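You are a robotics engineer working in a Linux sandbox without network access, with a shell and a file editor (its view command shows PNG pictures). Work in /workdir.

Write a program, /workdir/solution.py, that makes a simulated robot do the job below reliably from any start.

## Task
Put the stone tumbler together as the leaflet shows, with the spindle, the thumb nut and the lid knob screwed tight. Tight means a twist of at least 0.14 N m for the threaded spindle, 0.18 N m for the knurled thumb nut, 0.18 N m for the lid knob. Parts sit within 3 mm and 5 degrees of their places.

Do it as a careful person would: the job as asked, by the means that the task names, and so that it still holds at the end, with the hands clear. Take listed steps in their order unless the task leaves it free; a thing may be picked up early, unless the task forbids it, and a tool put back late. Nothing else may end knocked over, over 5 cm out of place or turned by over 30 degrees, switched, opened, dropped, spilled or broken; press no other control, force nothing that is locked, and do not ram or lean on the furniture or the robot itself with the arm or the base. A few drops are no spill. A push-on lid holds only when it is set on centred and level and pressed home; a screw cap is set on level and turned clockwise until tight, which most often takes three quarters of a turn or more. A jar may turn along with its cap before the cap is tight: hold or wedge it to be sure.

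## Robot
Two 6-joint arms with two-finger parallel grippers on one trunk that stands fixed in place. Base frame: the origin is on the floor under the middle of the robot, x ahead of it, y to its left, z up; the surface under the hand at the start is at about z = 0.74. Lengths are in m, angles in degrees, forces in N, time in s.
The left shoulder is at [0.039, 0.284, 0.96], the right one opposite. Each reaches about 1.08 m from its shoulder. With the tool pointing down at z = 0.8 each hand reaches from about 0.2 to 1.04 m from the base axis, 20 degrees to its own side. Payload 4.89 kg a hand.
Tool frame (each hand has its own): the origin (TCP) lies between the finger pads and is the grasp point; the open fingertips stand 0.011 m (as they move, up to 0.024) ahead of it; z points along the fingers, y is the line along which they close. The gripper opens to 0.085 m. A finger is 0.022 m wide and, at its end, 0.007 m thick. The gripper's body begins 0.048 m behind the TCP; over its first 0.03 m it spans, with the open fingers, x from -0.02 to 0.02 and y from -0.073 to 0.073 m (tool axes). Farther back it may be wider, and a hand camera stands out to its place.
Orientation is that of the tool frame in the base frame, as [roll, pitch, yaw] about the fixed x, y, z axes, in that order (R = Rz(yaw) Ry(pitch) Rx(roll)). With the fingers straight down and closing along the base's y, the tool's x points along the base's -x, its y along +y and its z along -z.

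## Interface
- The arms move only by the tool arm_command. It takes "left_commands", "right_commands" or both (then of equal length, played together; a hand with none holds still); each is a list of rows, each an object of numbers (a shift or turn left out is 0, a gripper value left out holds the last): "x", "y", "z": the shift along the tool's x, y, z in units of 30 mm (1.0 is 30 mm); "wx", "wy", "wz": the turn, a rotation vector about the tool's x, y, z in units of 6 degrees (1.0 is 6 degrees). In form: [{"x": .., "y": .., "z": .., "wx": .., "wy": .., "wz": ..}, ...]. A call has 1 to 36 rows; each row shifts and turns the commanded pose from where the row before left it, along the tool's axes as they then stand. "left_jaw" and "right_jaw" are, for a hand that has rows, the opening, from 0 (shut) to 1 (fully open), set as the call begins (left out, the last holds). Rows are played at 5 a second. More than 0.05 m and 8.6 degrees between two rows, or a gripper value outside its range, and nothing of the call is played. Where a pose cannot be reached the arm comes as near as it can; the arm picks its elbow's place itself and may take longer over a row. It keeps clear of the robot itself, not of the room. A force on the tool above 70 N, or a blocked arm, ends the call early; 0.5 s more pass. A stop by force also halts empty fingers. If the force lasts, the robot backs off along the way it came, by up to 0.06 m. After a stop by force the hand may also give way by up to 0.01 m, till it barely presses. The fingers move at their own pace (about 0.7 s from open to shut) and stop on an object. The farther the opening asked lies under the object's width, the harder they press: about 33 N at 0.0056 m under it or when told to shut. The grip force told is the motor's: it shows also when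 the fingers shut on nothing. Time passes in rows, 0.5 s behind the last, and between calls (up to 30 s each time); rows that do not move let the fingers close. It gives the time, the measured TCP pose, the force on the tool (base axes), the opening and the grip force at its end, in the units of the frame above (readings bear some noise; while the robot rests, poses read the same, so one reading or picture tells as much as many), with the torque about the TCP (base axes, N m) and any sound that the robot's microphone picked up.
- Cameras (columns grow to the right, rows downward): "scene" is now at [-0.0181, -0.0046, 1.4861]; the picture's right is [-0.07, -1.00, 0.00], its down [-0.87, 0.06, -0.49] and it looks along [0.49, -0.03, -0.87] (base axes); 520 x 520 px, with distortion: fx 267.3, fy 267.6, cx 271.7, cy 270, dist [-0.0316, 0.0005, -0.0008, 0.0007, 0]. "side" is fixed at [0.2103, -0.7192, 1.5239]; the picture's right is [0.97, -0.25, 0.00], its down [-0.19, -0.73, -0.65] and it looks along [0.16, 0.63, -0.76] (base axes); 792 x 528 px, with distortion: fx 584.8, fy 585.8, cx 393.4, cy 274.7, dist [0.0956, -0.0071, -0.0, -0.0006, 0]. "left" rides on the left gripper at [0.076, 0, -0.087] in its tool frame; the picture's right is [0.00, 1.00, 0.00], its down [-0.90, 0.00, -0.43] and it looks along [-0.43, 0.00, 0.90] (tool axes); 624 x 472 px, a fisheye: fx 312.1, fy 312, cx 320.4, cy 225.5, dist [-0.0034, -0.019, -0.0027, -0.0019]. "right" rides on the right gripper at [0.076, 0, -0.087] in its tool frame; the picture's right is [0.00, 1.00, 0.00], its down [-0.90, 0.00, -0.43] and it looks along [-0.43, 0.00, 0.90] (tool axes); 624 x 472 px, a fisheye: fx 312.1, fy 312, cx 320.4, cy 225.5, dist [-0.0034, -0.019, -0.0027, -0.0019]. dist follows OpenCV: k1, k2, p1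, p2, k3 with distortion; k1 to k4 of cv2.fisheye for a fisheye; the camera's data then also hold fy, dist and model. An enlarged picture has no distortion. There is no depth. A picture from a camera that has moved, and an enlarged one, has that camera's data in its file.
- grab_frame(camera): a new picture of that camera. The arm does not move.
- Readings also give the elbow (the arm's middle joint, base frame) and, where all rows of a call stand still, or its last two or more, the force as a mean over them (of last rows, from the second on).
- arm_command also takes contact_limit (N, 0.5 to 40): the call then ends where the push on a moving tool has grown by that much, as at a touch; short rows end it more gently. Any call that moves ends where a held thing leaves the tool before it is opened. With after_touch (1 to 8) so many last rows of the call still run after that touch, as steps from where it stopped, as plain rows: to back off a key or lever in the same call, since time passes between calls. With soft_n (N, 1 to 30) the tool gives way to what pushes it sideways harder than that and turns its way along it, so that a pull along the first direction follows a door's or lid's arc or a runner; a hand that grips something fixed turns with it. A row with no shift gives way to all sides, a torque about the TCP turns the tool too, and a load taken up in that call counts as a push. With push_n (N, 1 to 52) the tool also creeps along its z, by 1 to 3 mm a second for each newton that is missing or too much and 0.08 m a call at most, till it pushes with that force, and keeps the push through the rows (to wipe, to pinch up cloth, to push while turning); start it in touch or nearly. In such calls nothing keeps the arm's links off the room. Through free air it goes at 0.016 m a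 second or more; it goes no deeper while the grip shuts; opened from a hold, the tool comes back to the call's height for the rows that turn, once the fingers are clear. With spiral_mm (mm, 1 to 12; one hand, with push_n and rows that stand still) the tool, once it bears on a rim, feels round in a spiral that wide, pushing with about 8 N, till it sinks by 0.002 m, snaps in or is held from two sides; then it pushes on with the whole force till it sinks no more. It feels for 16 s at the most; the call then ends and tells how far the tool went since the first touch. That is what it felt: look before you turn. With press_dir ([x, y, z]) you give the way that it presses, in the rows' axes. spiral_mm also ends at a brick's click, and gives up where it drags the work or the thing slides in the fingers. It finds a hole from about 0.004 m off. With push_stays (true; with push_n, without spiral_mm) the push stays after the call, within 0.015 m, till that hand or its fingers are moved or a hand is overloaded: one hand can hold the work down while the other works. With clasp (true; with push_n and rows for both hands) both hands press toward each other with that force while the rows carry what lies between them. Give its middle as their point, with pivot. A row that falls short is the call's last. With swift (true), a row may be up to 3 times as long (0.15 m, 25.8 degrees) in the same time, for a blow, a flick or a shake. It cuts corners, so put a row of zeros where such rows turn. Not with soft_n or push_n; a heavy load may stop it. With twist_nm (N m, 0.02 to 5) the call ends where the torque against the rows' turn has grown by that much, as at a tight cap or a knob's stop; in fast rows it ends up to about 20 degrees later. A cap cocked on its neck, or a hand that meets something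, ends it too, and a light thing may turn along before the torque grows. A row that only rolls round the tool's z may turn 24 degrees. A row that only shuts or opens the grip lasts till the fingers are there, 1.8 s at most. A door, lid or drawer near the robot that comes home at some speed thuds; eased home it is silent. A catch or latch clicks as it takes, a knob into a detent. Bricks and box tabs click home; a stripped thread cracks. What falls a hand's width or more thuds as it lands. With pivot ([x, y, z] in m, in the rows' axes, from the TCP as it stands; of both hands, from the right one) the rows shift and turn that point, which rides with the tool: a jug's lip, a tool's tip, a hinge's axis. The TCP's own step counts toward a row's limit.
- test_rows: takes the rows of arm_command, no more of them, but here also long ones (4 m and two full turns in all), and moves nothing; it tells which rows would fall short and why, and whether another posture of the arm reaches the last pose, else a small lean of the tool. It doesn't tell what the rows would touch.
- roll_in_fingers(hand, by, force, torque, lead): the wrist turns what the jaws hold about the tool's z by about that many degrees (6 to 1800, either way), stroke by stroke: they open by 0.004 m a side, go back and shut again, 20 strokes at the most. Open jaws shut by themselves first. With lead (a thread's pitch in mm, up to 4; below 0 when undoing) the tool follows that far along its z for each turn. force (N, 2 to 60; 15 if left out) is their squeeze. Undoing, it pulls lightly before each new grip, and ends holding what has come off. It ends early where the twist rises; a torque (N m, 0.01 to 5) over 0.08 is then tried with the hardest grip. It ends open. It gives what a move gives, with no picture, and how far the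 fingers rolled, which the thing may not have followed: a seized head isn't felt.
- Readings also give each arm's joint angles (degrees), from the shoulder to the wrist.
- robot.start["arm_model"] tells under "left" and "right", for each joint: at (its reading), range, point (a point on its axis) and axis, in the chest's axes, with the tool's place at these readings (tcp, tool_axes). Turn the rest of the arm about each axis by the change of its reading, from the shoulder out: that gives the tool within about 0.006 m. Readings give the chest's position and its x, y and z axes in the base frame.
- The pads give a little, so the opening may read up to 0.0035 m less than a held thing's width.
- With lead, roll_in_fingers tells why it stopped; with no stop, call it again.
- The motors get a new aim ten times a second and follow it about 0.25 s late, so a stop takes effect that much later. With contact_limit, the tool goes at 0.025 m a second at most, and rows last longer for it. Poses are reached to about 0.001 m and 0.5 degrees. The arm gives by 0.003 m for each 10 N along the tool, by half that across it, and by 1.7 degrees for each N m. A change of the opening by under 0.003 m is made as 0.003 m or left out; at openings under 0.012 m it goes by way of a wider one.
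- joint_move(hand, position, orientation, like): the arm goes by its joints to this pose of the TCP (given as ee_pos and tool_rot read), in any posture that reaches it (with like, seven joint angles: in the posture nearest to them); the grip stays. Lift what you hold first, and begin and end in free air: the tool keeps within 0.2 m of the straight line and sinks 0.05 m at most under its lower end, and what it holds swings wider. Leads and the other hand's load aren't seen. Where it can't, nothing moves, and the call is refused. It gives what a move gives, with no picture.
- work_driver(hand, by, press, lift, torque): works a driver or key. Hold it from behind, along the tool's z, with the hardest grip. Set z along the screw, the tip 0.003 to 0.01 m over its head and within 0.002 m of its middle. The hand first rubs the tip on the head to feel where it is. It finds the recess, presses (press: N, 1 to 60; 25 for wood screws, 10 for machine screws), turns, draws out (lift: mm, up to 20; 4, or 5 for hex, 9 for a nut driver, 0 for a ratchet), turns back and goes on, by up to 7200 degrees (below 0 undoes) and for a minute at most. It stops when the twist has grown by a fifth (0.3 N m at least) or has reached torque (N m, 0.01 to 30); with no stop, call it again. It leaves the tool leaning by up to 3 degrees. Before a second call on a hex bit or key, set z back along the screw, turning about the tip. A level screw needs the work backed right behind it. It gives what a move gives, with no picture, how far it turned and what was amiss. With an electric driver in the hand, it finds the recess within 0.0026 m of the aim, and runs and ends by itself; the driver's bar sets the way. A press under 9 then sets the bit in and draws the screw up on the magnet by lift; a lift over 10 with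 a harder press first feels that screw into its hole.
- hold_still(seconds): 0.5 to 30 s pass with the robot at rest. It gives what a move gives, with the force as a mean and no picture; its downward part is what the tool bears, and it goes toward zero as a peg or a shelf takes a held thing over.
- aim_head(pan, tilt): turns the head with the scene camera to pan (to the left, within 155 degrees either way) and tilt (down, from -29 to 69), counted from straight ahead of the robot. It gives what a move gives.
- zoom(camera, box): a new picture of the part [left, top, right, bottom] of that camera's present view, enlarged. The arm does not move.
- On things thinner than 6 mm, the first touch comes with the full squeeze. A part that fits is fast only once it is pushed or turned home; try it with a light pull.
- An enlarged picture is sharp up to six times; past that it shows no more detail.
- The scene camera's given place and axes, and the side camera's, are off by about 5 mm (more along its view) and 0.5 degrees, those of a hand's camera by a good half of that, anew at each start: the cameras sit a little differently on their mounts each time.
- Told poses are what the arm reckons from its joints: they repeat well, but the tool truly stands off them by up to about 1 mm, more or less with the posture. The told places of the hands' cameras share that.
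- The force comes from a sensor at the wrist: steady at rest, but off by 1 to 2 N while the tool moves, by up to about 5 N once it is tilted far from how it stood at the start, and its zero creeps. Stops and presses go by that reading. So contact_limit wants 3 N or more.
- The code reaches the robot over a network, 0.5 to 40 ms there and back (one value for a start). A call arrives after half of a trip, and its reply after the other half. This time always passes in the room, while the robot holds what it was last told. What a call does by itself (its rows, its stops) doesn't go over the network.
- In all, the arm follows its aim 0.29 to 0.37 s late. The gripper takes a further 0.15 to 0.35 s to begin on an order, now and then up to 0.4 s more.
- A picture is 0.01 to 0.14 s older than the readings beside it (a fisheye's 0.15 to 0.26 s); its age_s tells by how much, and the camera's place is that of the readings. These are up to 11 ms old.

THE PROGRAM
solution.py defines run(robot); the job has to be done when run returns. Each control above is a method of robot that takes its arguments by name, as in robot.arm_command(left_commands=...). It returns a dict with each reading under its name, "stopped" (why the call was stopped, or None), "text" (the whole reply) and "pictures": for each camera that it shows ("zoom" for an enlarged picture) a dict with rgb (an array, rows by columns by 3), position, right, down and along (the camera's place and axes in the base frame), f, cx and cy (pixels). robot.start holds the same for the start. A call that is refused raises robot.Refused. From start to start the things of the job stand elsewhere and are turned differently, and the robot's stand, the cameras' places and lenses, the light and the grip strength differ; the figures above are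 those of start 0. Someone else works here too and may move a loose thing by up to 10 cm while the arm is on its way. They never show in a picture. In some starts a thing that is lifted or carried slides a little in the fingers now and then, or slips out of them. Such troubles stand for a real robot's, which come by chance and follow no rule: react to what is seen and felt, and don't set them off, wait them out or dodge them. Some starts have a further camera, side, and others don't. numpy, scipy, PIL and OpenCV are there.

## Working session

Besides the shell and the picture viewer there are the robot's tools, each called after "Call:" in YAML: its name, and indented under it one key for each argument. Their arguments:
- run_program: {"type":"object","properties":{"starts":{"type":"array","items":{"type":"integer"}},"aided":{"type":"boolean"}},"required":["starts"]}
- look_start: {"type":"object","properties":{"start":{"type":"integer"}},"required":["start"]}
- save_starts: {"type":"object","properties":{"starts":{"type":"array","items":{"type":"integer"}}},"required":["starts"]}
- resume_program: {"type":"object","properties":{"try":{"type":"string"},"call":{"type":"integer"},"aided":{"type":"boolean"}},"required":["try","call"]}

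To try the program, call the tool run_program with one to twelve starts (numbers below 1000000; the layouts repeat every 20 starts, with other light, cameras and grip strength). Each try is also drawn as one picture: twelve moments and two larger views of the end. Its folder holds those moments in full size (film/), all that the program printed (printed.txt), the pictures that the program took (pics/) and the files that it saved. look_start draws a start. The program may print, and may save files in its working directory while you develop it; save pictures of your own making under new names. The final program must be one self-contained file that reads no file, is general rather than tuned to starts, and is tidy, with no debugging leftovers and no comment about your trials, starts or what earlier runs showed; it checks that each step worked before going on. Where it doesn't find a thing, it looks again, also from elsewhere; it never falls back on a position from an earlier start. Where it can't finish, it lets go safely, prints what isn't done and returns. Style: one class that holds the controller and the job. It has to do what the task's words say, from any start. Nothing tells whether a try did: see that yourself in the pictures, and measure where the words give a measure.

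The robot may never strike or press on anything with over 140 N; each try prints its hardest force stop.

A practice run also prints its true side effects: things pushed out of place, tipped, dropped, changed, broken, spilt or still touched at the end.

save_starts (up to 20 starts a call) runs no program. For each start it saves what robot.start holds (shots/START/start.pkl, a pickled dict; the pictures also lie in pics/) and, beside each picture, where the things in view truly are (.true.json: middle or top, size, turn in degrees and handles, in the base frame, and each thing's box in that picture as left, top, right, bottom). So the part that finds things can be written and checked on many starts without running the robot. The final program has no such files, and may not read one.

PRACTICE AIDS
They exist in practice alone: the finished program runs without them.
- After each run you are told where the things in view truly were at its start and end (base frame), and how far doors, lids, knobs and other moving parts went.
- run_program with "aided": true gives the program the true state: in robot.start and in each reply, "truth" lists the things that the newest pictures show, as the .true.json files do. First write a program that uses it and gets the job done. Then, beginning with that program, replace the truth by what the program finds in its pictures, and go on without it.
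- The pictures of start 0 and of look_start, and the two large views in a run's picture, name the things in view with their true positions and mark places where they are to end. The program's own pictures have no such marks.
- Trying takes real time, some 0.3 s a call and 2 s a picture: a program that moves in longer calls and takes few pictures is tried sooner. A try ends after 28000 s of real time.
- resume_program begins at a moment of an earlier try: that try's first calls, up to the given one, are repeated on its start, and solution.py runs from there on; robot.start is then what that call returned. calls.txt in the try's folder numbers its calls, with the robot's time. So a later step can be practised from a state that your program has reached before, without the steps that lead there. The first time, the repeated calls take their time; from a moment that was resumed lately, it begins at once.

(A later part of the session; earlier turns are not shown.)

View /workdir/my/m1.png

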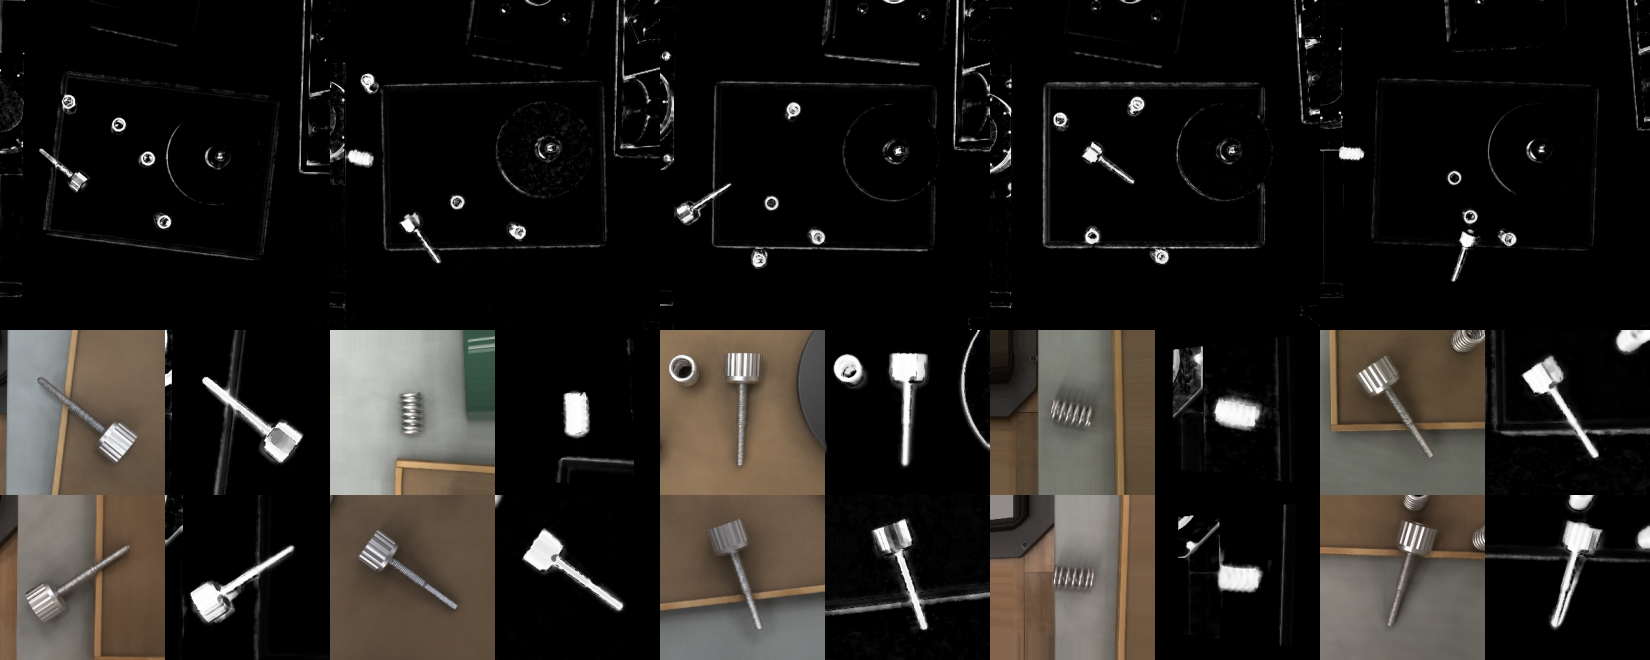

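```bash
cd /workdir; ls; ls dev dev/src; cat dev/src/a_head.py dev/src/a_more.py dev/src/b_motion.py
```

```text
dev
my
pics
runs
shots
solution.py
start0
dev:
c1.py
ds.py
e1.py
e10.py
e11.py
e2.py
e3.py
e4.py
e5.py
e6.py
e7.py
e8.py
e9.py
hook.py
kin.py
lib0.py
mont.py
p1.py
src
util.py

dev/src:
a_head.py
a_more.py
b_motion.py
c_see.py
"""Puts the stone tumbler together: springs, deck, spindle, bowl, washer, nut, lid, knob."""
from types import SimpleNamespace as Record

import cv2
import numpy as np
from scipy.optimize import least_squares
from scipy.spatial.transform import Rotation

HANDS = ('left', 'right')
SIDE = {'left': 1, 'right': -1}
OTHER = {'left': 'right', 'right': 'left'}
UP = np.array([0., 0., 1.])
FLAT = np.eye(3)
DOWN = np.diag([-1., 1., -1.])
TABLE = 0.74
FULL_JAW = 0.085


def unit(vector):
    return vector / np.linalg.norm(vector)


def at_height(point, z):
    return np.array([point[0], point[1], z])


def turned(x=0., y=0., z=0.):
    """The rotation matrix of a rotation vector given in degrees."""
    return Rotation.from_rotvec([x, y, z], degrees=True).as_matrix()


def facing(yaw=0., lean_x=0., lean_y=0.):
    """Tool axes: fingers down, turned about the vertical, then leant."""
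    return turned(lean_x, lean_y) @ turned(z=yaw) @ DOWN


def angles_of(axes):
    """The inverse of facing."""
    hinge = np.cross(-UP, axes[:, 2])
    size = np.linalg.norm(hinge)
    lean = hinge / max(size, 1e-9) * np.degrees(np.arctan2(size, -axes[2, 2]))
    rest = turned(*lean).T @ axes @ DOWN
    return np.array([np.degrees(np.arctan2(rest[1, 0], rest[0, 0])), lean[0], lean[1]])


def circle(count):
    angle = np.arange(count) * 2 * np.pi / count
    return np.c_[np.cos(angle), np.sin(angle), np.zeros(count)]


def grid(half, cell):
    steps = np.arange(-round(half / cell), round(half / cell) + 1) * cell
    return np.meshgrid(steps, steps)


def spread_over(image, kernel):
    return cv2.filter2D(np.float32(image), -1, np.float32(kernel), borderType=cv2.BORDER_CONSTANT)


COLOURS = np.eye(3)
GREEN = np.array([[-1., 1., 0.]])


class Assembler:
    """The controller of both arms and the job that they do."""

    def __init__(self, robot):
        self.robot = robot
        self.now = dict(robot.start)
        self.aim = {hand: self.pose(hand) for hand in HANDS}
        self.lens = robot.start['pictures']
        self.mount = {}
        for hand in HANDS:
            place, axes = self.pose(hand)
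            told = self.lens[hand]
            self.mount[hand] = (axes.T @ (told['position'] - place),
                                axes.T @ np.column_stack([told['right'], told['down'], told['along']]))
        self.mount_error = {camera: np.zeros(6) for camera in (*HANDS, 'scene')}

    # ---------------------------------------------------------------- moving

    def pose(self, hand):
        turn = Rotation.from_euler('xyz', self.now[hand + '_tool_rot'], degrees=True)
        return np.array(self.now[hand + '_ee_pos']), turn.as_matrix()

    def rows(self, hand, way, step, swing):
        """Rows that lead the hand through the poses of way, easing in and out of each."""
        place, axes = self.aim[hand]
        rows = []
        for goal, goal_axes in way:
            start, first, last = place, angles_of(axes), angles_of(goal_axes)
            length = max(np.linalg.norm(goal - start) / step, np.linalg.norm(last - first) / swing)
            count = max(1, int(np.ceil(1.5 * length)))
            for share in np.arange(1, count + 1) / count:
                share = share * share * (3 - 2 * share)
                next_place = start + share * (goal - start)
                next_axes = facing(*(first + share * (last - first)))
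                shift = axes.T @ (next_place - place) / 0.03
                turn = Rotation.from_matrix(axes.T @ next_axes).as_rotvec(degrees=True) / 6
                rows.append(dict(zip(('x', 'y', 'z', 'wx', 'wy', 'wz'), map(float, (*shift, *turn)))))
                place, axes = next_place, next_axes
        return rows

    def play(self, hand, rows, jaw=None, **options):
        """Plays rows on one hand; gives why they were stopped, or None."""
        if jaw is not None:
            options[hand + '_jaw'] = float(np.clip(jaw / FULL_JAW, 0, 1))
        for first in range(0, len(rows), 36):
            self.now.update(self.robot.arm_command(**{hand + '_commands': rows[first:first + 36]}, **options))
            if self.now['stopped']:
                break
        if self.now['stopped'] or 'push_n' in options:
            self.aim[hand] = self.pose(hand)
        return self.now['stopped']

    def move(self, hand, *way, jaw=None, step=0.04, swing=7.5, **options):
        """Goes through poses and comes to rest; gives why it did not get there, or None."""
        stopped = self.play(hand, self.rows(hand, way, step, swing) + [{'x': 0.}] * 2, jaw, **options)
        if stopped:
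            return stopped
        (goal, goal_axes), (place, axes) = way[-1], self.pose(hand)
        if np.linalg.norm(place - goal) > 0.004:
            self.aim[hand] = place, axes
            return 'fell short'
        self.aim[hand] = (goal + place) / 2, facing(*(angles_of(goal_axes) + angles_of(axes)) / 2)
        return None

    def in_reach(self, hand, *way):
        reply = self.robot.test_rows(**{hand + '_commands': self.rows(hand, way, 0.3, 60)})
        return not any('fall short' in key for key in reply)

    def set_jaw(self, hand, opening):
        self.play(hand, [{'x': 0.}] * 2, opening)
        return self.now[hand + '_grip_width']

    # --------------------------------------------------------------- looking

    def camera_pose(self, camera, tool=None):
        if camera == 'scene':
            told = self.lens['scene']
            return told['position'], np.column_stack([told['right'], told['down'], told['along']])
        place, axes = tool or self.pose(camera)
        offset, turn = self.mount[camera]
        return place + axes @ offset, axes @ turn

    def look(self, camera, centre, radius, axes=FLAT):
        """An enlarged picture of a disc in space."""
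        lens = self.lens[camera]
        place, turn = self.camera_pose(camera)
        rays = (centre + radius * circle(16) @ axes.T - place) @ turn
        across = np.hypot(rays[:, 0], rays[:, 1])
        spread = np.arctan2(across, rays[:, 2])
        if lens.get('model') != 'fisheye':
            spread = np.tan(np.minimum(spread, 1.3))
        pixels = rays[:, :2] * (lens['f'] * spread / across)[:, None] + [lens['cx'], lens['cy']]
        size = np.array(lens['rgb'].shape[1::-1])
        low = np.clip(pixels.min(0), 0, size - 40)
        high = np.clip(pixels.max(0), low + 40, size)
        told = self.robot.zoom(camera=camera, box=[int(edge) for edge in (*low, *high)])['pictures']['zoom']
        view = Record(camera=camera, rgb=told['rgb'].astype(np.float32),
                      matrix=np.array([[told['f'], 0, told['cx']], [0, told['f'], told['cy']], [0, 0, 1]]),
                      told=(np.array(told['position']),
                            np.column_stack([told['right'], told['down'], told['along']])))
        return self.corrected(view, self.mount_error[camera])

    @staticmethod
    def corrected(view, error):
        """The view with its camera's pose put right by an error in mm and degrees."""
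        place, axes = view.told
        view.place, view.axes = place + axes @ error[:3] / 1000, axes @ turned(*error[3:])
        return view
```

```bash
cd /workdir; cat dev/src/c_see.py; cat dev/hook.py; cat dev/c1.py; cat dev/ds.py; cat dev/p1.py
```

```text
    @staticmethod
    def sample(view, points, mix=COLOURS):
        """Log colours at points in space, mixed into channels, and which points are in the picture."""
        pixels = (points - view.place) @ view.axes @ view.matrix.T
        pixels = (pixels[..., :2] / np.maximum(pixels[..., 2:], 1e-6)).astype(np.float32)
        rgb = cv2.remap(view.rgb, pixels[..., 0], pixels[..., 1], cv2.INTER_LINEAR,
                        borderMode=cv2.BORDER_REPLICATE)
        inside = np.all((pixels > 1) & (pixels < np.array(view.rgb.shape[1::-1]) - 2), axis=-1)
        return np.log(rgb + 20) @ np.float32(mix).T, inside

    def sheet(self, view, centre, half, cell, axes=FLAT, mix=COLOURS):
        """The view redrawn on a plane, with columns along the plane's x and rows along its y."""
        x, y = grid(half, cell)
        points = centre + x[..., None] * axes[:, 0] + y[..., None] * axes[:, 1]
        image, inside = self.sample(view, points, mix)
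        return Record(image=image, inside=inside, points=points, cell=cell, off=np.hypot(x, y))

    @staticmethod
    def ring_map(sheet, radius):
        """How much of a circle of this radius is drawn round each cell, from -1 to 1."""
        gy, gx = np.gradient(cv2.GaussianBlur(sheet.image, (0, 0), 1.0).reshape(sheet.image.shape), axis=(0, 1))
        weight = sheet.inside / ((gx * gx + gy * gy).sum(-1) + 0.02 ** 2)
        x, y = grid(radius + 4 * sheet.cell, sheet.cell)
        band = np.exp(-0.5 * ((np.hypot(x, y) - radius) / sheet.cell) ** 2)
        band, twice = band / band.sum(), 2 * np.arctan2(y, x)
        return (spread_over((gx * gx - gy * gy).sum(-1) * weight, band * np.cos(twice))
                + spread_over((2 * gx * gy).sum(-1) * weight, band * np.sin(twice)))

    def trace(self, view, centre, axes, radius, reach, mix=COLOURS):
        """Rays, in the camera's axes, through the strongest edge within reach of a circle."""
        spokes = circle(90) @ axes.T
        offsets = np.linspace(-1.5 * reach, 1.5 * reach, 61)
        strip, inside = self.sample(view, centre + spokes[:, None] * (radius + offsets)[:, None], mix)
        pixel = np.linalg.norm(centre - view.place) / view.matrix[0, 0]
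        blur = max(1.0, 1.2 * pixel / (offsets[1] - offsets[0]))
        strip = cv2.GaussianBlur(strip, (0, 0), blur, sigmaY=0.6).reshape(strip.shape)
        slope = np.linalg.norm(np.gradient(strip, axis=1), axis=-1) * blur
        best = np.argmax(slope * np.exp(-0.5 * (offsets / reach) ** 2), axis=1)
        clear = inside.all(axis=1) & (slope[np.arange(90), best] > 0.012)
        points = centre + spokes * (radius + offsets[best])[:, None]
        return (points[clear] - view.place) @ view.axes

    @staticmethod
    def gaps(view, rays, centre, axes, radius):
        """By how many mm each ray passes outside a circle."""
        rays = rays @ view.axes.T
        hits = view.place + rays * ((centre - view.place) @ axes[:, 2] / (rays @ axes[:, 2]))[:, None]
        return (np.linalg.norm(hits - centre, axis=1) - radius) * 1000

    def fit_rings(self, view, rings, foot, search, axes=FLAT, mix=COLOURS, lift=1e-4):
        """Finds a round thing by its circles, given as (radius, height over its foot).

        It is sought within search of foot; lift is how far it may well be off along its axis.
        Gives its foot and the share of the circles that showed there.
        """
        cell = max(0.0003, max(radius for radius, _ in rings) / 90, search / 110)
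        score = 0
        for radius, height in rings:
            sheet = self.sheet(view, foot + axes[:, 2] * height, search + radius + 5 * cell, cell, axes, mix)
            middle, count = len(sheet.off) // 2, int(search / cell)
            part = (slice(middle - count, middle + count + 1),) * 2
            score = score + self.ring_map(sheet, radius)[part]
        peak = np.argmax(np.where(sheet.off[part] <= search, score, -9))
        start = sheet.points[part].reshape(-1, 3)[peak] - axes[:, 2] * height
        shift = np.zeros(3)
        for reach in (0.0008 + 2 * cell, 0.0008):
            centres = [start + axes @ (shift / 1000 + UP * height) for _, height in rings]
            rays = [self.trace(view, centre, axes, radius, reach, mix)
                    for centre, (radius, _) in zip(centres, rings)]

            def misses(shift):
                return np.concatenate([self.gaps(view, traced, start + axes @ (shift / 1000 + UP * height),
                                                 axes, radius) for traced, (radius, height) in zip(rays, rings)])

            def cost(shift):
                return np.r_[misses(shift), shift * [0.01, 0.01, 0.0002 / lift]]

            shift = least_squares(cost, shift, loss='cauchy', f_scale=0.25).x
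        return start + axes @ shift / 1000, np.sum(np.abs(misses(shift)) < 0.35) / (90 * len(rings))


# ---- dev only
import pickle
np.set_printoptions(precision=4,suppress=True,linewidth=220)
class Spy:
    def __init__(s,r):
        s.r=r; s.start=r.start; s.Refused=r.Refused; s.n=0; s.truth={}; s.note(r.start); s.views=[]; s.tag=''; s.verbose=True; s.f=open('log.txt','w')
    def say(s,*a): print(*a,file=s.f,flush=True)
    def note(s,rep):
        got={}
        for t in rep.get('truth') or []: got.setdefault(t['name'],[]).append(t)
        s.truth.update(got); s.fresh=got
    def __getattr__(s,name):
        f=getattr(s.r,name)
        def call(**k):
            rep=f(**k); s.n+=1; s.note(rep)
            if name in('arm_command','roll_in_fingers','joint_move') and s.verbose:
                h='left' if 'left_commands' in k or k.get('hand')=='left' else 'right'
                s.say('#%d t%.0f %s n%d'%(s.n,rep['time_s'],h[0],len(k.get(h+'_commands',[]))),rep[h+'_ee_pos'],np.round(angles_of(Rotation.from_euler('xyz',rep[h+'_tool_rot'],degrees=True).as_matrix()),1),'F',rep[h+'_force'],'Mz',rep[h+'_moment'][2],'w',rep[h+'_grip_width'],{a:b for a,b in k.items() if 'commands' not in a and 'jaw' not in a} or '',(rep['stopped'] or '')[:90],rep.get('heard',''))
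            return rep
        return call
def run(robot):
    spy=Spy(robot); A=Assembler(spy); T=dict(spy.truth); log=[]
    def look(tag,cam,c,r,t=None):
        v=A.look(cam,np.array(c),r)
        log.append(dict(tag=tag,cam=cam,matrix=v.matrix,told=v.told,png=cv2.imencode('.png',v.rgb.astype(np.uint8))[1],tool=A.pose(cam) if cam!='scene' else None,truth=dict(spy.fresh),thing=t))
    base=np.array(T['tumbler base'][0]['centre'])
    look('scene','scene',[0.5,0,0.75],0.52)
    for h,n in zip(HANDS,('deck board','bowl board')):
        look('scene_'+h,'scene',T[n][0]['centre'],0.25)
    sv={}
    for h,n in zip(HANDS,('deck board','bowl board')):
        c=np.array(T[n][0]['centre']); sv[h]=(np.array([c[0]-0.02,c[1]+SIDE[h]*0.02,1.11]),facing())
        A.move(h,sv[h],jaw=0.085); look('survey',h,c,0.24)
    for h in HANDS:
        A.move(OTHER[h],(np.array([0.48,base[1]-SIDE[h]*0.35,1.1]),facing()))
        for yaw,z,off in((0,0.98,0.05),(-90,0.88,0.02),(90,0.88,0.02)):
            R=facing(yaw); A.move(h,(at_height(base,z)-R[:,0]*off,R)); look('calib',h,at_height(base,0.805),0.085)
        A.move(h,(at_height(base,0.95),facing()))
        for n in (('coil spring','threaded spindle','tumbler deck') if h=='left' else ('tumbler bowl','thick washer','knurled thumb nut','tumbler lid','lid knob')):
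            for t in T[n]:
                c=np.array(t['centre']); r=max(t['size'])/2+0.03; big=r>0.08
                z=c[2]+(0.16 if big else 0.12); p=at_height(c,z)+[0.06,0,0]; R=facing()
                for lean in (0,10,20,30):
                    R=facing(0,0,lean); p=at_height(c,z+0.087)-R@np.array([0.076,0,-0.087])-[0.015,0,0]
                    if A.in_reach(h,(p,R)): break
                A.move(h,(p,R)); look('over',h,c,r,t)
                for lean in (0,10,20,30):
                    R=facing(0,0,lean); p=c-R[:,2]*(0.13 if big else 0.085)
                    if A.in_reach(h,(p,R)): break
                A.move(h,(p,R)); look('near',h,c,r,t)
                A.move(h,(at_height(p,0.9),R))
        A.move(h,sv[h])
    pickle.dump(dict(log=log,T=T,mount=A.mount),open('data.pkl','wb'))
import pickle,cv2,numpy as np,glob,sys
from types import SimpleNamespace as Record
np.set_printoptions(precision=4,suppress=True,linewidth=220)
def load(f):
    d=pickle.load(open(f,'rb')); out=[]
    for e in d['log']:
        v=Record(camera=e['cam'],rgb=cv2.imdecode(e['png'],1).astype(np.float32),**{k:x for k,x in e.items() if k!='png'})
        v.place,v.axes=v.told; out.append(v)
    return out,d
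def mont(ims,out,cols,size=None,labels=None):
    res=[]
    for i,im in enumerate(ims):
        im=np.clip(np.nan_to_num(im),0,255).astype(np.uint8)
        if im.ndim==2: im=np.dstack([im]*3)
        if size: im=cv2.resize(im,(size,int(size*im.shape[0]/im.shape[1])),interpolation=cv2.INTER_AREA if size<im.shape[1] else cv2.INTER_CUBIC)
        im=np.ascontiguousarray(im[:,:,::-1])
        if labels: cv2.putText(im,str(labels[i]),(3,13),0,0.42,(0,255,255),1)
        res.append(im)
    H=max(i.shape[0] for i in res);W=max(i.shape[1] for i in res)
    res=[cv2.copyMakeBorder(i,0,H-i.shape[0],0,W-i.shape[1],0) for i in res]
    while len(res)%cols: res.append(res[0]*0)
    cv2.imwrite(out,np.vstack([np.hstack(res[i:i+cols]) for i in range(0,len(res),cols)]))
import sys; sys.path.insert(0,'dev')
from ds import *
exec(''.join(open('dev/src/'+n).read() for n in('a_head.py','a_more.py','b_motion.py','c_see.py')))
FILES=sorted(glob.glob('runs/01[56]_start*/data.pkl'),key=lambda f:int(f.split('start')[1].split('/')[0]))
A=Assembler.__new__(Assembler)
def num(f): return int(f.split('start')[1].split('/')[0])
def show(sh): return np.exp(sh.image)-20
```

```bash
cd /workdir; cat /tmp/cal.py; cat /tmp/met.py; cat /tmp/a.txt | head -80
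```

```text
exec(open('dev/p1.py').read())
import time
ERR={}
for f in FILES:
    V,d=load(f); b=d['T']['tumbler base'][0]
    for h in HANDS:
        views=[v for v in V if v.tag=='calib' and v.cam==h]; obs=[]; t0=time.time(); Q=[]
        for v in views:
            c,q=A.fit_rings(v,[(0.024,0.002)],at_height(b['centre'],0.8),0.015,mix=GREEN); Q.append(q)
            obs.append((v,-1,A.trace(v,c+UP*0.002,FLAT,0.024,0.001,GREEN)))
            for k in range(4):
                p,q=A.fit_rings(v,[(0.0056,0.0092)],c+turned(z=b['yaw']+90*k)@[0.038,0.038,0],0.004,mix=GREEN); Q.append(q)
                obs.append((v,k,A.trace(v,p+UP*0.0092,FLAT,0.0056,0.001,GREEN)))
        def res(x,free):
            out=[x[:3]/3*0.3,x[3:6]/0.4*0.3]
            for v in views: A.corrected(v,x[:6])
            c=at_height(b['centre'],0.8)+np.r_[x[6:8]/1000,0]
            g=x[9:] if free else np.zeros(5)
            for v,k,r in obs:
                if k<0: out.append(A.gaps(v,r,c+UP*(0.002+g[0]/1000),FLAT,0.024+g[1]/1000)*0.5)
                else: out.append(A.gaps(v,r,c+turned(z=b['yaw']+x[8]+90*k)@[0.038+g[4]/1000,0.038+g[4]/1000,0.0092+g[2]/1000],FLAT,0.0056+g[3]/1000)*0.5)
            if free: out.append(g*0.05)
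            return np.concatenate(out)
        s=least_squares(res,np.zeros(14),args=(True,),loss='cauchy',f_scale=0.15); s0=least_squares(res,np.zeros(9),args=(False,),loss='cauchy',f_scale=0.15)
        ERR[num(f),h]=s0.x[:6]
        print(num(f),h[0],np.round(s0.x,2),'med %.2f'%(np.median(np.abs(s0.fun))*2),'minQ %.2f'%min(Q),'| free',np.round(s.x[9:],2),np.round(s.x[:3],1),'%.1fs'%(time.time()-t0))
pickle.dump(ERR,open('/tmp/err.pkl','wb'))
exec(open('dev/p1.py').read())
ERR=pickle.load(open('/tmp/err.pkl','rb'))
TONES=np.array([[1/3,1/3,1/3],[1,-1,0],[0,1,-1]])
def likeness(im,c,s): return np.exp(-0.5*((im[...,1]-c[0])**2+(im[...,2]-c[1])**2)/s**2)
def metal(sh):
    L=np.ascontiguousarray(sh.image[...,0]); n=int(0.005/sh.cell)|1; k=cv2.getStructuringElement(cv2.MORPH_ELLIPSE,(n,n))
    span=cv2.morphologyEx(L,cv2.MORPH_CLOSE,k)-cv2.morphologyEx(L,cv2.MORPH_OPEN,k)
    return np.clip((span-0.04)/0.25,0,1)*likeness(cv2.GaussianBlur(sh.image,(0,0),0.001/sh.cell),(0.02,0.02),0.13)*sh.inside
ims=[];ims2=[]
for f in FILES:
    V,d=load(f)
    for v in V:
        if v.cam!='left': continue
        A.corrected(v,ERR[num(f),v.cam])
        if v.tag=='survey' and num(f) in(0,2,4,7,14):
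            bc=np.array(d['T']['deck board'][0]['centre'])
            sh=A.sheet(v,at_height(bc,0.757),0.23,0.0007,mix=TONES); ims.append(metal(sh)*255)
        if v.tag=='over' and v.thing['tilt'] and num(f) in(0,2,4,7,14,12,1):
            sh=A.sheet(v,at_height(v.thing['centre'],0.757),0.06,0.0005,mix=TONES); ims2+=[np.exp(A.sheet(v,at_height(v.thing['centre'],0.757),0.06,0.0005).image)-20,metal(sh)*255]
mont(ims,'my/m1.png',5,330);mont(ims2,'my/m2.png',10,165)
a=cv2.imread('my/m1.png');b=cv2.imread('my/m2.png'); cv2.imwrite('my/m1.png',np.vstack([a,b]))
== 0 ['scene', 'right', 'left', 'side'] [0.5174, 0.2146, 1.0875] [0.5398, -0.1505, 1.0925] [-0.0001, 0.0, 0.9599] [-3.9, 60.3] [-0.0181 -0.0046  1.4861] (520, 520, 3) 267.3 (472, 624, 3) 312.1 fisheye
    bowl board [0.431, -0.286, 0.746] [0.25, 0.31, 0.012] -88.0 0 [0.74, 0.752]
    coil spring [0.288, 0.137, 0.765] [0.019, 0.019, 0.032] 10.0 0 [0.749, 0.781]
    coil spring [0.355, 0.167, 0.765] [0.019, 0.019, 0.032] 19.0 0 [0.749, 0.781]
    coil spring [0.395, 0.211, 0.765] [0.019, 0.019, 0.032] 131.0 0 [0.749, 0.781]
    coil spring [0.418, 0.295, 0.765] [0.019, 0.019, 0.032] -31.0 0 [0.749, 0.781]
    deck board [0.42, 0.219, 0.746] [0.23, 0.31, 0.012] -84.0 0 [0.74, 0.752]
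    knurled thumb nut [0.387, -0.37, 0.755] [0.028, 0.028, 0.012] 92.0 0 [0.749, 0.761]
    lid knob [0.51, -0.202, 0.759] [0.032, 0.032, 0.021] 70.0 0 [0.749, 0.77]
    thick washer [0.258, -0.408, 0.744] [0.03, 0.03, 0.009] -31.0 0 [0.74, 0.749]
    threaded spindle [0.278, 0.223, 0.758] [0.027, 0.027, 0.082] -141.0 100 [0.737, 0.778]
    tumbler base [0.392, -0.04, 0.775] [0.15, 0.15, 0.071] -79.0 0 [0.74, 0.811]
    tumbler bowl [0.354, -0.249, 0.783] [0.136, 0.136, 0.069] 92.0 0 [0.749, 0.818]
    tumbler deck [0.49, 0.207, 0.771] [0.132, 0.132, 0.044] -84.0 0 [0.749, 0.793]
    tumbler leaflet [0.722, 0.017, 0.873] [0.42, 0.193, 0.265] -89.0 0 [0.74, 1.005]
    tumbler lid [0.509, -0.323, 0.757] [0.138, 0.138, 0.016] 92.0 0 [0.749, 0.765]
== 1 ['scene', 'right', 'left', 'side'] [0.5219, 0.321, 1.0753] [0.548, -0.1173, 1.0798] [0.0001, -0.0, 0.96] [-10.7, 51.3] [-0.0093 -0.0145  1.4976] (520, 520, 3) 239.0 (472, 624, 3) 312.1 fisheye
    bowl board [0.433, -0.218, 0.746] [0.25, 0.31, 0.012] -92.0 0 [0.74, 0.752]
    coil spring [0.288, 0.087, 0.749] [0.019, 0.019, 0.032] -1.0 90 [0.736, 0.761]
    coil spring [0.318, 0.158, 0.765] [0.019, 0.019, 0.032] -55.0 0 [0.749, 0.781]
    coil spring [0.318, 0.279, 0.765] [0.019, 0.019, 0.032] 87.0 0 [0.749, 0.781]
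    coil spring [0.347, 0.224, 0.765] [0.019, 0.019, 0.032] 16.0 0 [0.749, 0.781]
    deck board [0.424, 0.248, 0.746] [0.23, 0.31, 0.012] -86.0 0 [0.74, 0.752]
    knurled thumb nut [0.257, -0.354, 0.746] [0.028, 0.028, 0.012] 97.0 0 [0.74, 0.752]
    lid knob [0.509, -0.131, 0.759] [0.032, 0.032, 0.021] -163.0 0 [0.749, 0.77]
    thick washer [0.318, -0.296, 0.753] [0.03, 0.03, 0.009] 88.0 0 [0.749, 0.758]
    threaded spindle [0.388, 0.253, 0.758] [0.027, 0.027, 0.082] 167.0 99 [0.733, 0.783]
    tumbler base [0.402, 0.019, 0.775] [0.15, 0.15, 0.071] -92.0 0 [0.74, 0.811]
    tumbler bowl [0.358, -0.176, 0.783] [0.136, 0.136, 0.069] 88.0 0 [0.749, 0.818]
    tumbler deck [0.493, 0.232, 0.771] [0.132, 0.132, 0.044] -86.0 0 [0.749, 0.793]
    tumbler leaflet [0.719, 0.059, 0.873] [0.42, 0.193, 0.265] -89.0 0 [0.74, 1.005]
    tumbler lid [0.508, -0.261, 0.757] [0.138, 0.138, 0.016] 88.0 0 [0.749, 0.765]
== 2 ['scene', 'right', 'left', 'side'] [0.5376, 0.3119, 1.089] [0.5975, -0.2392, 1.0875] [0.0001, -0.0001, 0.96] [-9.6, 64.9] [-0.0246 -0.0104  1.4809] (520, 520, 3) 240.0 (472, 624, 3) 312.1 fisheye
    bowl board [0.483, -0.286, 0.746] [0.25, 0.31, 0.012] -89.0 0 [0.74, 0.752]
    coil spring [0.296, 0.173, 0.749] [0.019, 0.019, 0.032] 102.0 90 [0.736, 0.761]
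    coil spring [0.309, 0.069, 0.756] [0.019, 0.019, 0.032] 162.0 0 [0.74, 0.772]
    coil spring [0.431, 0.234, 0.765] [0.019, 0.019, 0.032] -9.0 0 [0.749, 0.781]
    coil spring [0.513, 0.275, 0.765] [0.019, 0.019, 0.032] -18.0 0 [0.749, 0.781]
    deck board [0.485, 0.184, 0.746] [0.23, 0.31, 0.012] -91.0 0 [0.74, 0.752]
    knurled thumb nut [0.459, -0.365, 0.755] [0.028, 0.028, 0.012] 163.0 0 [0.749, 0.761]
    lid knob [0.552, -0.198, 0.759] [0.032, 0.032, 0.021] -30.0 0 [0.749, 0.77]
    thick washer [0.396, -0.351, 0.753] [0.03, 0.03, 0.009] -5.0 0 [0.749, 0.758]
    threaded spindle [0.385, 0.288, 0.758] [0.027, 0.027, 0.082] 56.0 100 [0.737, 0.778]
    tumbler base [0.53, -0.039, 0.775] [0.15, 0.15, 0.071] 8.0 0 [0.74, 0.811]
    tumbler bowl [0.407, -0.247, 0.783] [0.136, 0.136, 0.069] 91.0 0 [0.749, 0.818]
    tumbler deck [0.552, 0.163, 0.771] [0.132, 0.132, 0.044] -91.0 0 [0.749, 0.793]
    tumbler leaflet [0.763, -0.038, 0.873] [0.42, 0.193, 0.265] -89.0 0 [0.74, 1.005]
    tumbler lid [0.56, -0.325, 0.757] [0.138, 0.138, 0.016] 91.0 0 [0.749, 0.765]
== 3 ['scene', 'right', 'left', 'side'] [0.5213, 0.2051, 1.0892] [0.6882, -0.2893, 1.007] [0.0, 0.0, 0.9601] [-4.3, 50.8] [-0.0077 -0.0059  1.4984] (520, 520, 3) 279.2 (472, 624, 3) 312.1 fisheye
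    bowl board [0.638, -0.273, 0.746] [0.25, 0.31, 0.012] -89.0 0 [0.74, 0.752]
    coil spring [0.499, 0.266, 0.765] [0.019, 0.019, 0.032] 21.0 0 [0.749, 0.781]
    coil spring [0.543, 0.302, 0.756] [0.019, 0.019, 0.032] -58.0 0 [0.74, 0.772]
    coil spring [0.564, 0.115, 0.765] [0.019, 0.019, 0.032] 39.0 0 [0.749, 0.781]
    coil spring [0.576, 0.197, 0.765] [0.019, 0.019, 0.032] 86.0 0 [0.749, 0.781]
    deck board [0.612, 0.176, 0.746] [0.23, 0.31, 0.012] -91.0 0 [0.74, 0.752]
    knurled thumb nut [0.604, -0.354, 0.755] [0.028, 0.028, 0.012] -45.0 0 [0.749, 0.761]
    lid knob [0.702, -0.191, 0.759] [0.032, 0.032, 0.021] -140.0 0 [0.749, 0.77]
    thick washer [0.544, -0.375, 0.753] [0.03, 0.03, 0.009] 46.0 0 [0.749, 0.758]
    threaded spindle [0.483, 0.207, 0.758] [0.027, 0.027, 0.082] 149.0 99 [0.735, 0.781]
    tumbler base [0.564, -0.041, 0.775] [0.15, 0.15, 0.071] -94.0 0 [0.74, 0.811]
    tumbler bowl [0.561, -0.235, 0.783] [0.136, 0.136, 0.069] 91.0 0 [0.749, 0.818]
    tumbler deck [0.694, 0.231, 0.771] [0.132, 0.132, 0.044] -10.0 0 [0.749, 0.793]
    tumbler leaflet [0.914, -0.007, 0.873] [0.42, 0.193, 0.265] -88.0 0 [0.74, 1.005]
    tumbler lid [0.715, -0.312, 0.757] [0.138, 0.138, 0.016] 91.0 0 [0.749, 0.765]
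== 4 ['scene', 'right', 'left', 'side'] [0.5532, 0.4262, 1.0887] [0.554, -0.0852, 1.0365] [-0.0, 0.0001, 0.96] [-1.5, 55.2] [-0.0121 -0.0019  1.4924] (520, 520, 3) 234.7 (472, 624, 3) 312.1 fisheye
    bowl board [0.525, -0.22, 0.746] [0.25, 0.31, 0.012] -90.0 0 [0.74, 0.752]
    coil spring [0.445, 0.368, 0.756] [0.019, 0.019, 0.032] -132.0 0 [0.74, 0.772]
    coil spring [0.461, 0.29, 0.765] [0.019, 0.019, 0.032] -95.0 0 [0.749, 0.781]
    coil spring [0.489, 0.165, 0.765] [0.019, 0.019, 0.032] 21.0 0 [0.749, 0.781]
    coil spring [0.524, 0.335, 0.765] [0.019, 0.019, 0.032] 170.0 0 [0.749, 0.781]
    deck board [0.536, 0.238, 0.746] [0.23, 0.31, 0.012] -90.0 0 [0.74, 0.752]
    knurled thumb nut [0.409, -0.364, 0.746] [0.028, 0.028, 0.012] 2.0 0 [0.74, 0.752]
    lid knob [0.658, -0.159, 0.759] [0.032, 0.032, 0.021] 6.0 0 [0.749, 0.77]
    thick washer [0.49, -0.319, 0.753] [0.03, 0.03, 0.009] 89.0 0 [0.749, 0.758]
    threaded spindle [0.371, 0.288, 0.754] [0.027, 0.027, 0.082] -130.0 88 [0.735, 0.774]
    tumbler base [0.612, 0.011, 0.775] [0.15, 0.15, 0.071] -85.0 0 [0.74, 0.811]
    tumbler bowl [0.449, -0.18, 0.783] [0.136, 0.136, 0.069] 90.0 0 [0.749, 0.818]
    tumbler deck [0.628, 0.219, 0.771] [0.132, 0.132, 0.044] -93.0 0 [0.749, 0.793]
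    tumbler leaflet [0.826, 0.003, 0.873] [0.42, 0.193, 0.265] -89.0 0 [0.74, 1.005]
    tumbler lid [0.601, -0.26, 0.757] [0.138, 0.138, 0.016] 90.0 0 [0.749, 0.765]
```

```bash
cd /workdir; sed -n 81,400p /tmp/a.txt | grep -v "^    tumbler leaflet" | awk '{ if ($1=="==") print $1,$2; else print }' | sed 's/\[0\.[0-9]*, 0\.[0-9]*, 0\.[0-9]*\] \(-\?[0-9.]* [0-9]* \)/\1/' | cut -c1-100 | grep -E "==|spring|spindle|deck|base" | tr -s ' ' | sed 's/\[0\.7[0-9]*, 0\.[78][0-9]*\]//' | paste -sd' ' | sed 's/== /\n== /g; s/coil spring/S/g; s/threaded spindle/SP/; s/tumbler //g'
```

```text
== 5  S [0.258, 0.087, 0.756] -143.0 0   S [0.341, 0.21, 0.765] -135.0 0   S [0.376, 0.046, 0.765] 58.0 0   S [0.393, 0.105, 0.765] 164.0 0   deck board [0.423, 0.137, 0.746] -89.0 0   SP [0.471, 0.222, 0.758] 85.0 99   base [0.42, -0.082, 0.775] 84.0 0   deck [0.491, 0.117, 0.771] -89.0 0  
== 6  S [0.257, 0.185, 0.756] 130.0 0   S [0.317, 0.305, 0.765] -43.0 0   S [0.391, 0.23, 0.765] -91.0 0   S [0.433, 0.367, 0.756] 157.0 0   deck board [0.425, 0.24, 0.746] -90.0 0   threaded spindle [0.375, 0.301, 0.758] 75.0 99   base [0.492, 0.02, 0.775] -95.0 0   deck [0.493, 0.22, 0.771] -90.0 0  
== 7  S [0.344, 0.081, 0.765] 108.0 0   S [0.387, 0.237, 0.765] -55.0 0   S [0.447, 0.06, 0.765] -67.0 0   S [0.482, 0.266, 0.756] 113.0 0   deck board [0.475, 0.14, 0.746] -90.0 0   threaded spindle [0.413, 0.142, 0.758] 94.0 99   base [0.434, -0.085, 0.775] 99.0 0   deck [0.571, 0.122, 0.771] -7.0 0  
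== 8  S [0.356, 0.132, 0.756] -107.0 0   S [0.396, 0.184, 0.765] 125.0 0   S [0.478, 0.168, 0.765] -119.0 0   S [0.5, 0.119, 0.765] 4.0 0   deck board [0.52, 0.171, 0.746] -90.0 0   threaded spindle [0.457, 0.257, 0.758] 65.0 99   base [0.586, -0.074, 0.775] -95.0 0   deck [0.601, 0.246, 0.771] 102.0 0  
== 9  S [0.344, 0.299, 0.765] 96.0 0   S [0.393, 0.17, 0.765] 124.0 0   S [0.395, 0.259, 0.765] 134.0 0   S [0.432, 0.268, 0.765] -162.0 0   deck board [0.469, 0.254, 0.746] -86.0 0   threaded spindle [0.416, 0.216, 0.758] -29.0 99   base [0.548, 0.021, 0.775] 4.0 0   deck [0.538, 0.239, 0.771] -86.0 0  
== 10  S [0.363, 0.274, 0.765] -109.0 0   S [0.405, 0.321, 0.765] -158.0 0   S [0.407, 0.268, 0.765] 55.0 0   S [0.463, 0.348, 0.765] -58.0 0   deck board [0.479, 0.25, 0.746] -95.0 0   threaded spindle [0.41, 0.181, 0.758] -101.0 99   base [0.476, 0.026, 0.775] -87.0 0   deck [0.545, 0.224, 0.771] -95.0 0  
== 11  S [0.26, 0.232, 0.756] 35.0 0   S [0.351, 0.223, 0.765] -164.0 0   S [0.394, 0.125, 0.765] 45.0 0   S [0.404, 0.207, 0.765] 29.0 0   deck board [0.434, 0.215, 0.746] -88.0 0   threaded spindle [0.333, 0.15, 0.758] -61.0 99   base [0.385, -0.038, 0.775] 6.0 0   deck [0.521, 0.284, 0.771] 95.0 0  
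== 12  S [0.337, 0.117, 0.765] -75.0 0   S [0.373, 0.075, 0.765] -88.0 0   S [0.383, 0.175, 0.765] -82.0 0   S [0.412, 0.135, 0.765] 54.0 0   deck board [0.462, 0.163, 0.746] -96.0 0   threaded spindle [0.453, 0.262, 0.758] 71.0 100   base [0.48, -0.096, 0.775] -90.0 0   deck [0.56, 0.142, 0.771] -100.0 0  
== 13  S [0.297, 0.27, 0.765] -135.0 0   S [0.327, 0.182, 0.765] -172.0 0   S [0.359, 0.147, 0.765] 172.0 0   S [0.388, 0.242, 0.765] -16.0 0   deck board [0.431, 0.204, 0.746] -89.0 0   threaded spindle [0.43, 0.311, 0.758] 107.0 100   base [0.468, -0.027, 0.775] -92.0 0   deck [0.5, 0.186, 0.771] -89.0 0  
== 14  S [0.234, 0.297, 0.749] -87.0 90   S [0.379, 0.332, 0.765] -34.0 0   S [0.4, 0.384, 0.765] 34.0 0   S [0.452, 0.414, 0.765] -130.0 0   deck board [0.424, 0.313, 0.746] -88.0 0   threaded spindle [0.391, 0.443, 0.754] 134.0 107   base [0.443, 0.073, 0.775] -93.0 0   deck [0.493, 0.295, 0.771] -88.0 0  
== 15  S [0.424, 0.124, 0.765] 97.0 0   S [0.426, 0.31, 0.765] -137.0 0   S [0.455, 0.17, 0.765] -81.0 0   S [0.494, 0.17, 0.765] 145.0 0   deck board [0.522, 0.204, 0.746] -94.0 0   threaded spindle [0.472, 0.243, 0.758] 122.0 99   base [0.495, -0.038, 0.775] -95.0 0   deck [0.616, 0.182, 0.771] -170.0 0  
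== 16  S [0.258, 0.066, 0.756] -156.0 0   S [0.297, 0.116, 0.765] 145.0 0   S [0.359, 0.059, 0.765] -178.0 0   S [0.387, 0.135, 0.765] 116.0 0   deck board [0.425, 0.14, 0.746] -90.0 0   threaded spindle [0.318, 0.216, 0.758] -18.0 99   base [0.502, -0.084, 0.775] -98.0 0   deck [0.515, 0.13, 0.771] -157.0 0  
== 17  S [0.26, 0.292, 0.765] 51.0 0   S [0.283, 0.172, 0.765] -137.0 0   S [0.407, 0.12, 0.765] 22.0 0   S [0.41, 0.182, 0.765] -6.0 0   deck board [0.403, 0.219, 0.746] -88.0 0   threaded spindle [0.35, 0.241, 0.758] -142.0 99   base [0.451, -0.036, 0.775] 167.0 0   deck [0.503, 0.254, 0.771] 176.0 0  
== 18  S [0.357, 0.335, 0.756] -2.0 0   S [0.425, 0.159, 0.765] 89.0 0   S [0.463, 0.215, 0.765] -84.0 0   S [0.579, 0.312, 0.765] -125.0 0   deck board [0.525, 0.24, 0.746] -90.0 0   threaded spindle [0.52, 0.164, 0.759] -63.0 97   base [0.447, 0.011, 0.775] -93.0 0   deck [0.621, 0.203, 0.771] 173.0 0  
== 19  S [0.39, 0.37, 0.765] 129.0 0   S [0.46, 0.338, 0.765] 92.0 0   S [0.46, 0.4, 0.765] -8.0 0   S [0.495, 0.301, 0.765] 62.0 0   deck board [0.527, 0.304, 0.746] -92.0 0   threaded spindle [0.466, 0.224, 0.759] -83.0 97   base [0.502, 0.065, 0.775] -92.0 0   deck [0.595, 0.282, 0.771] -92.0 0 
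```

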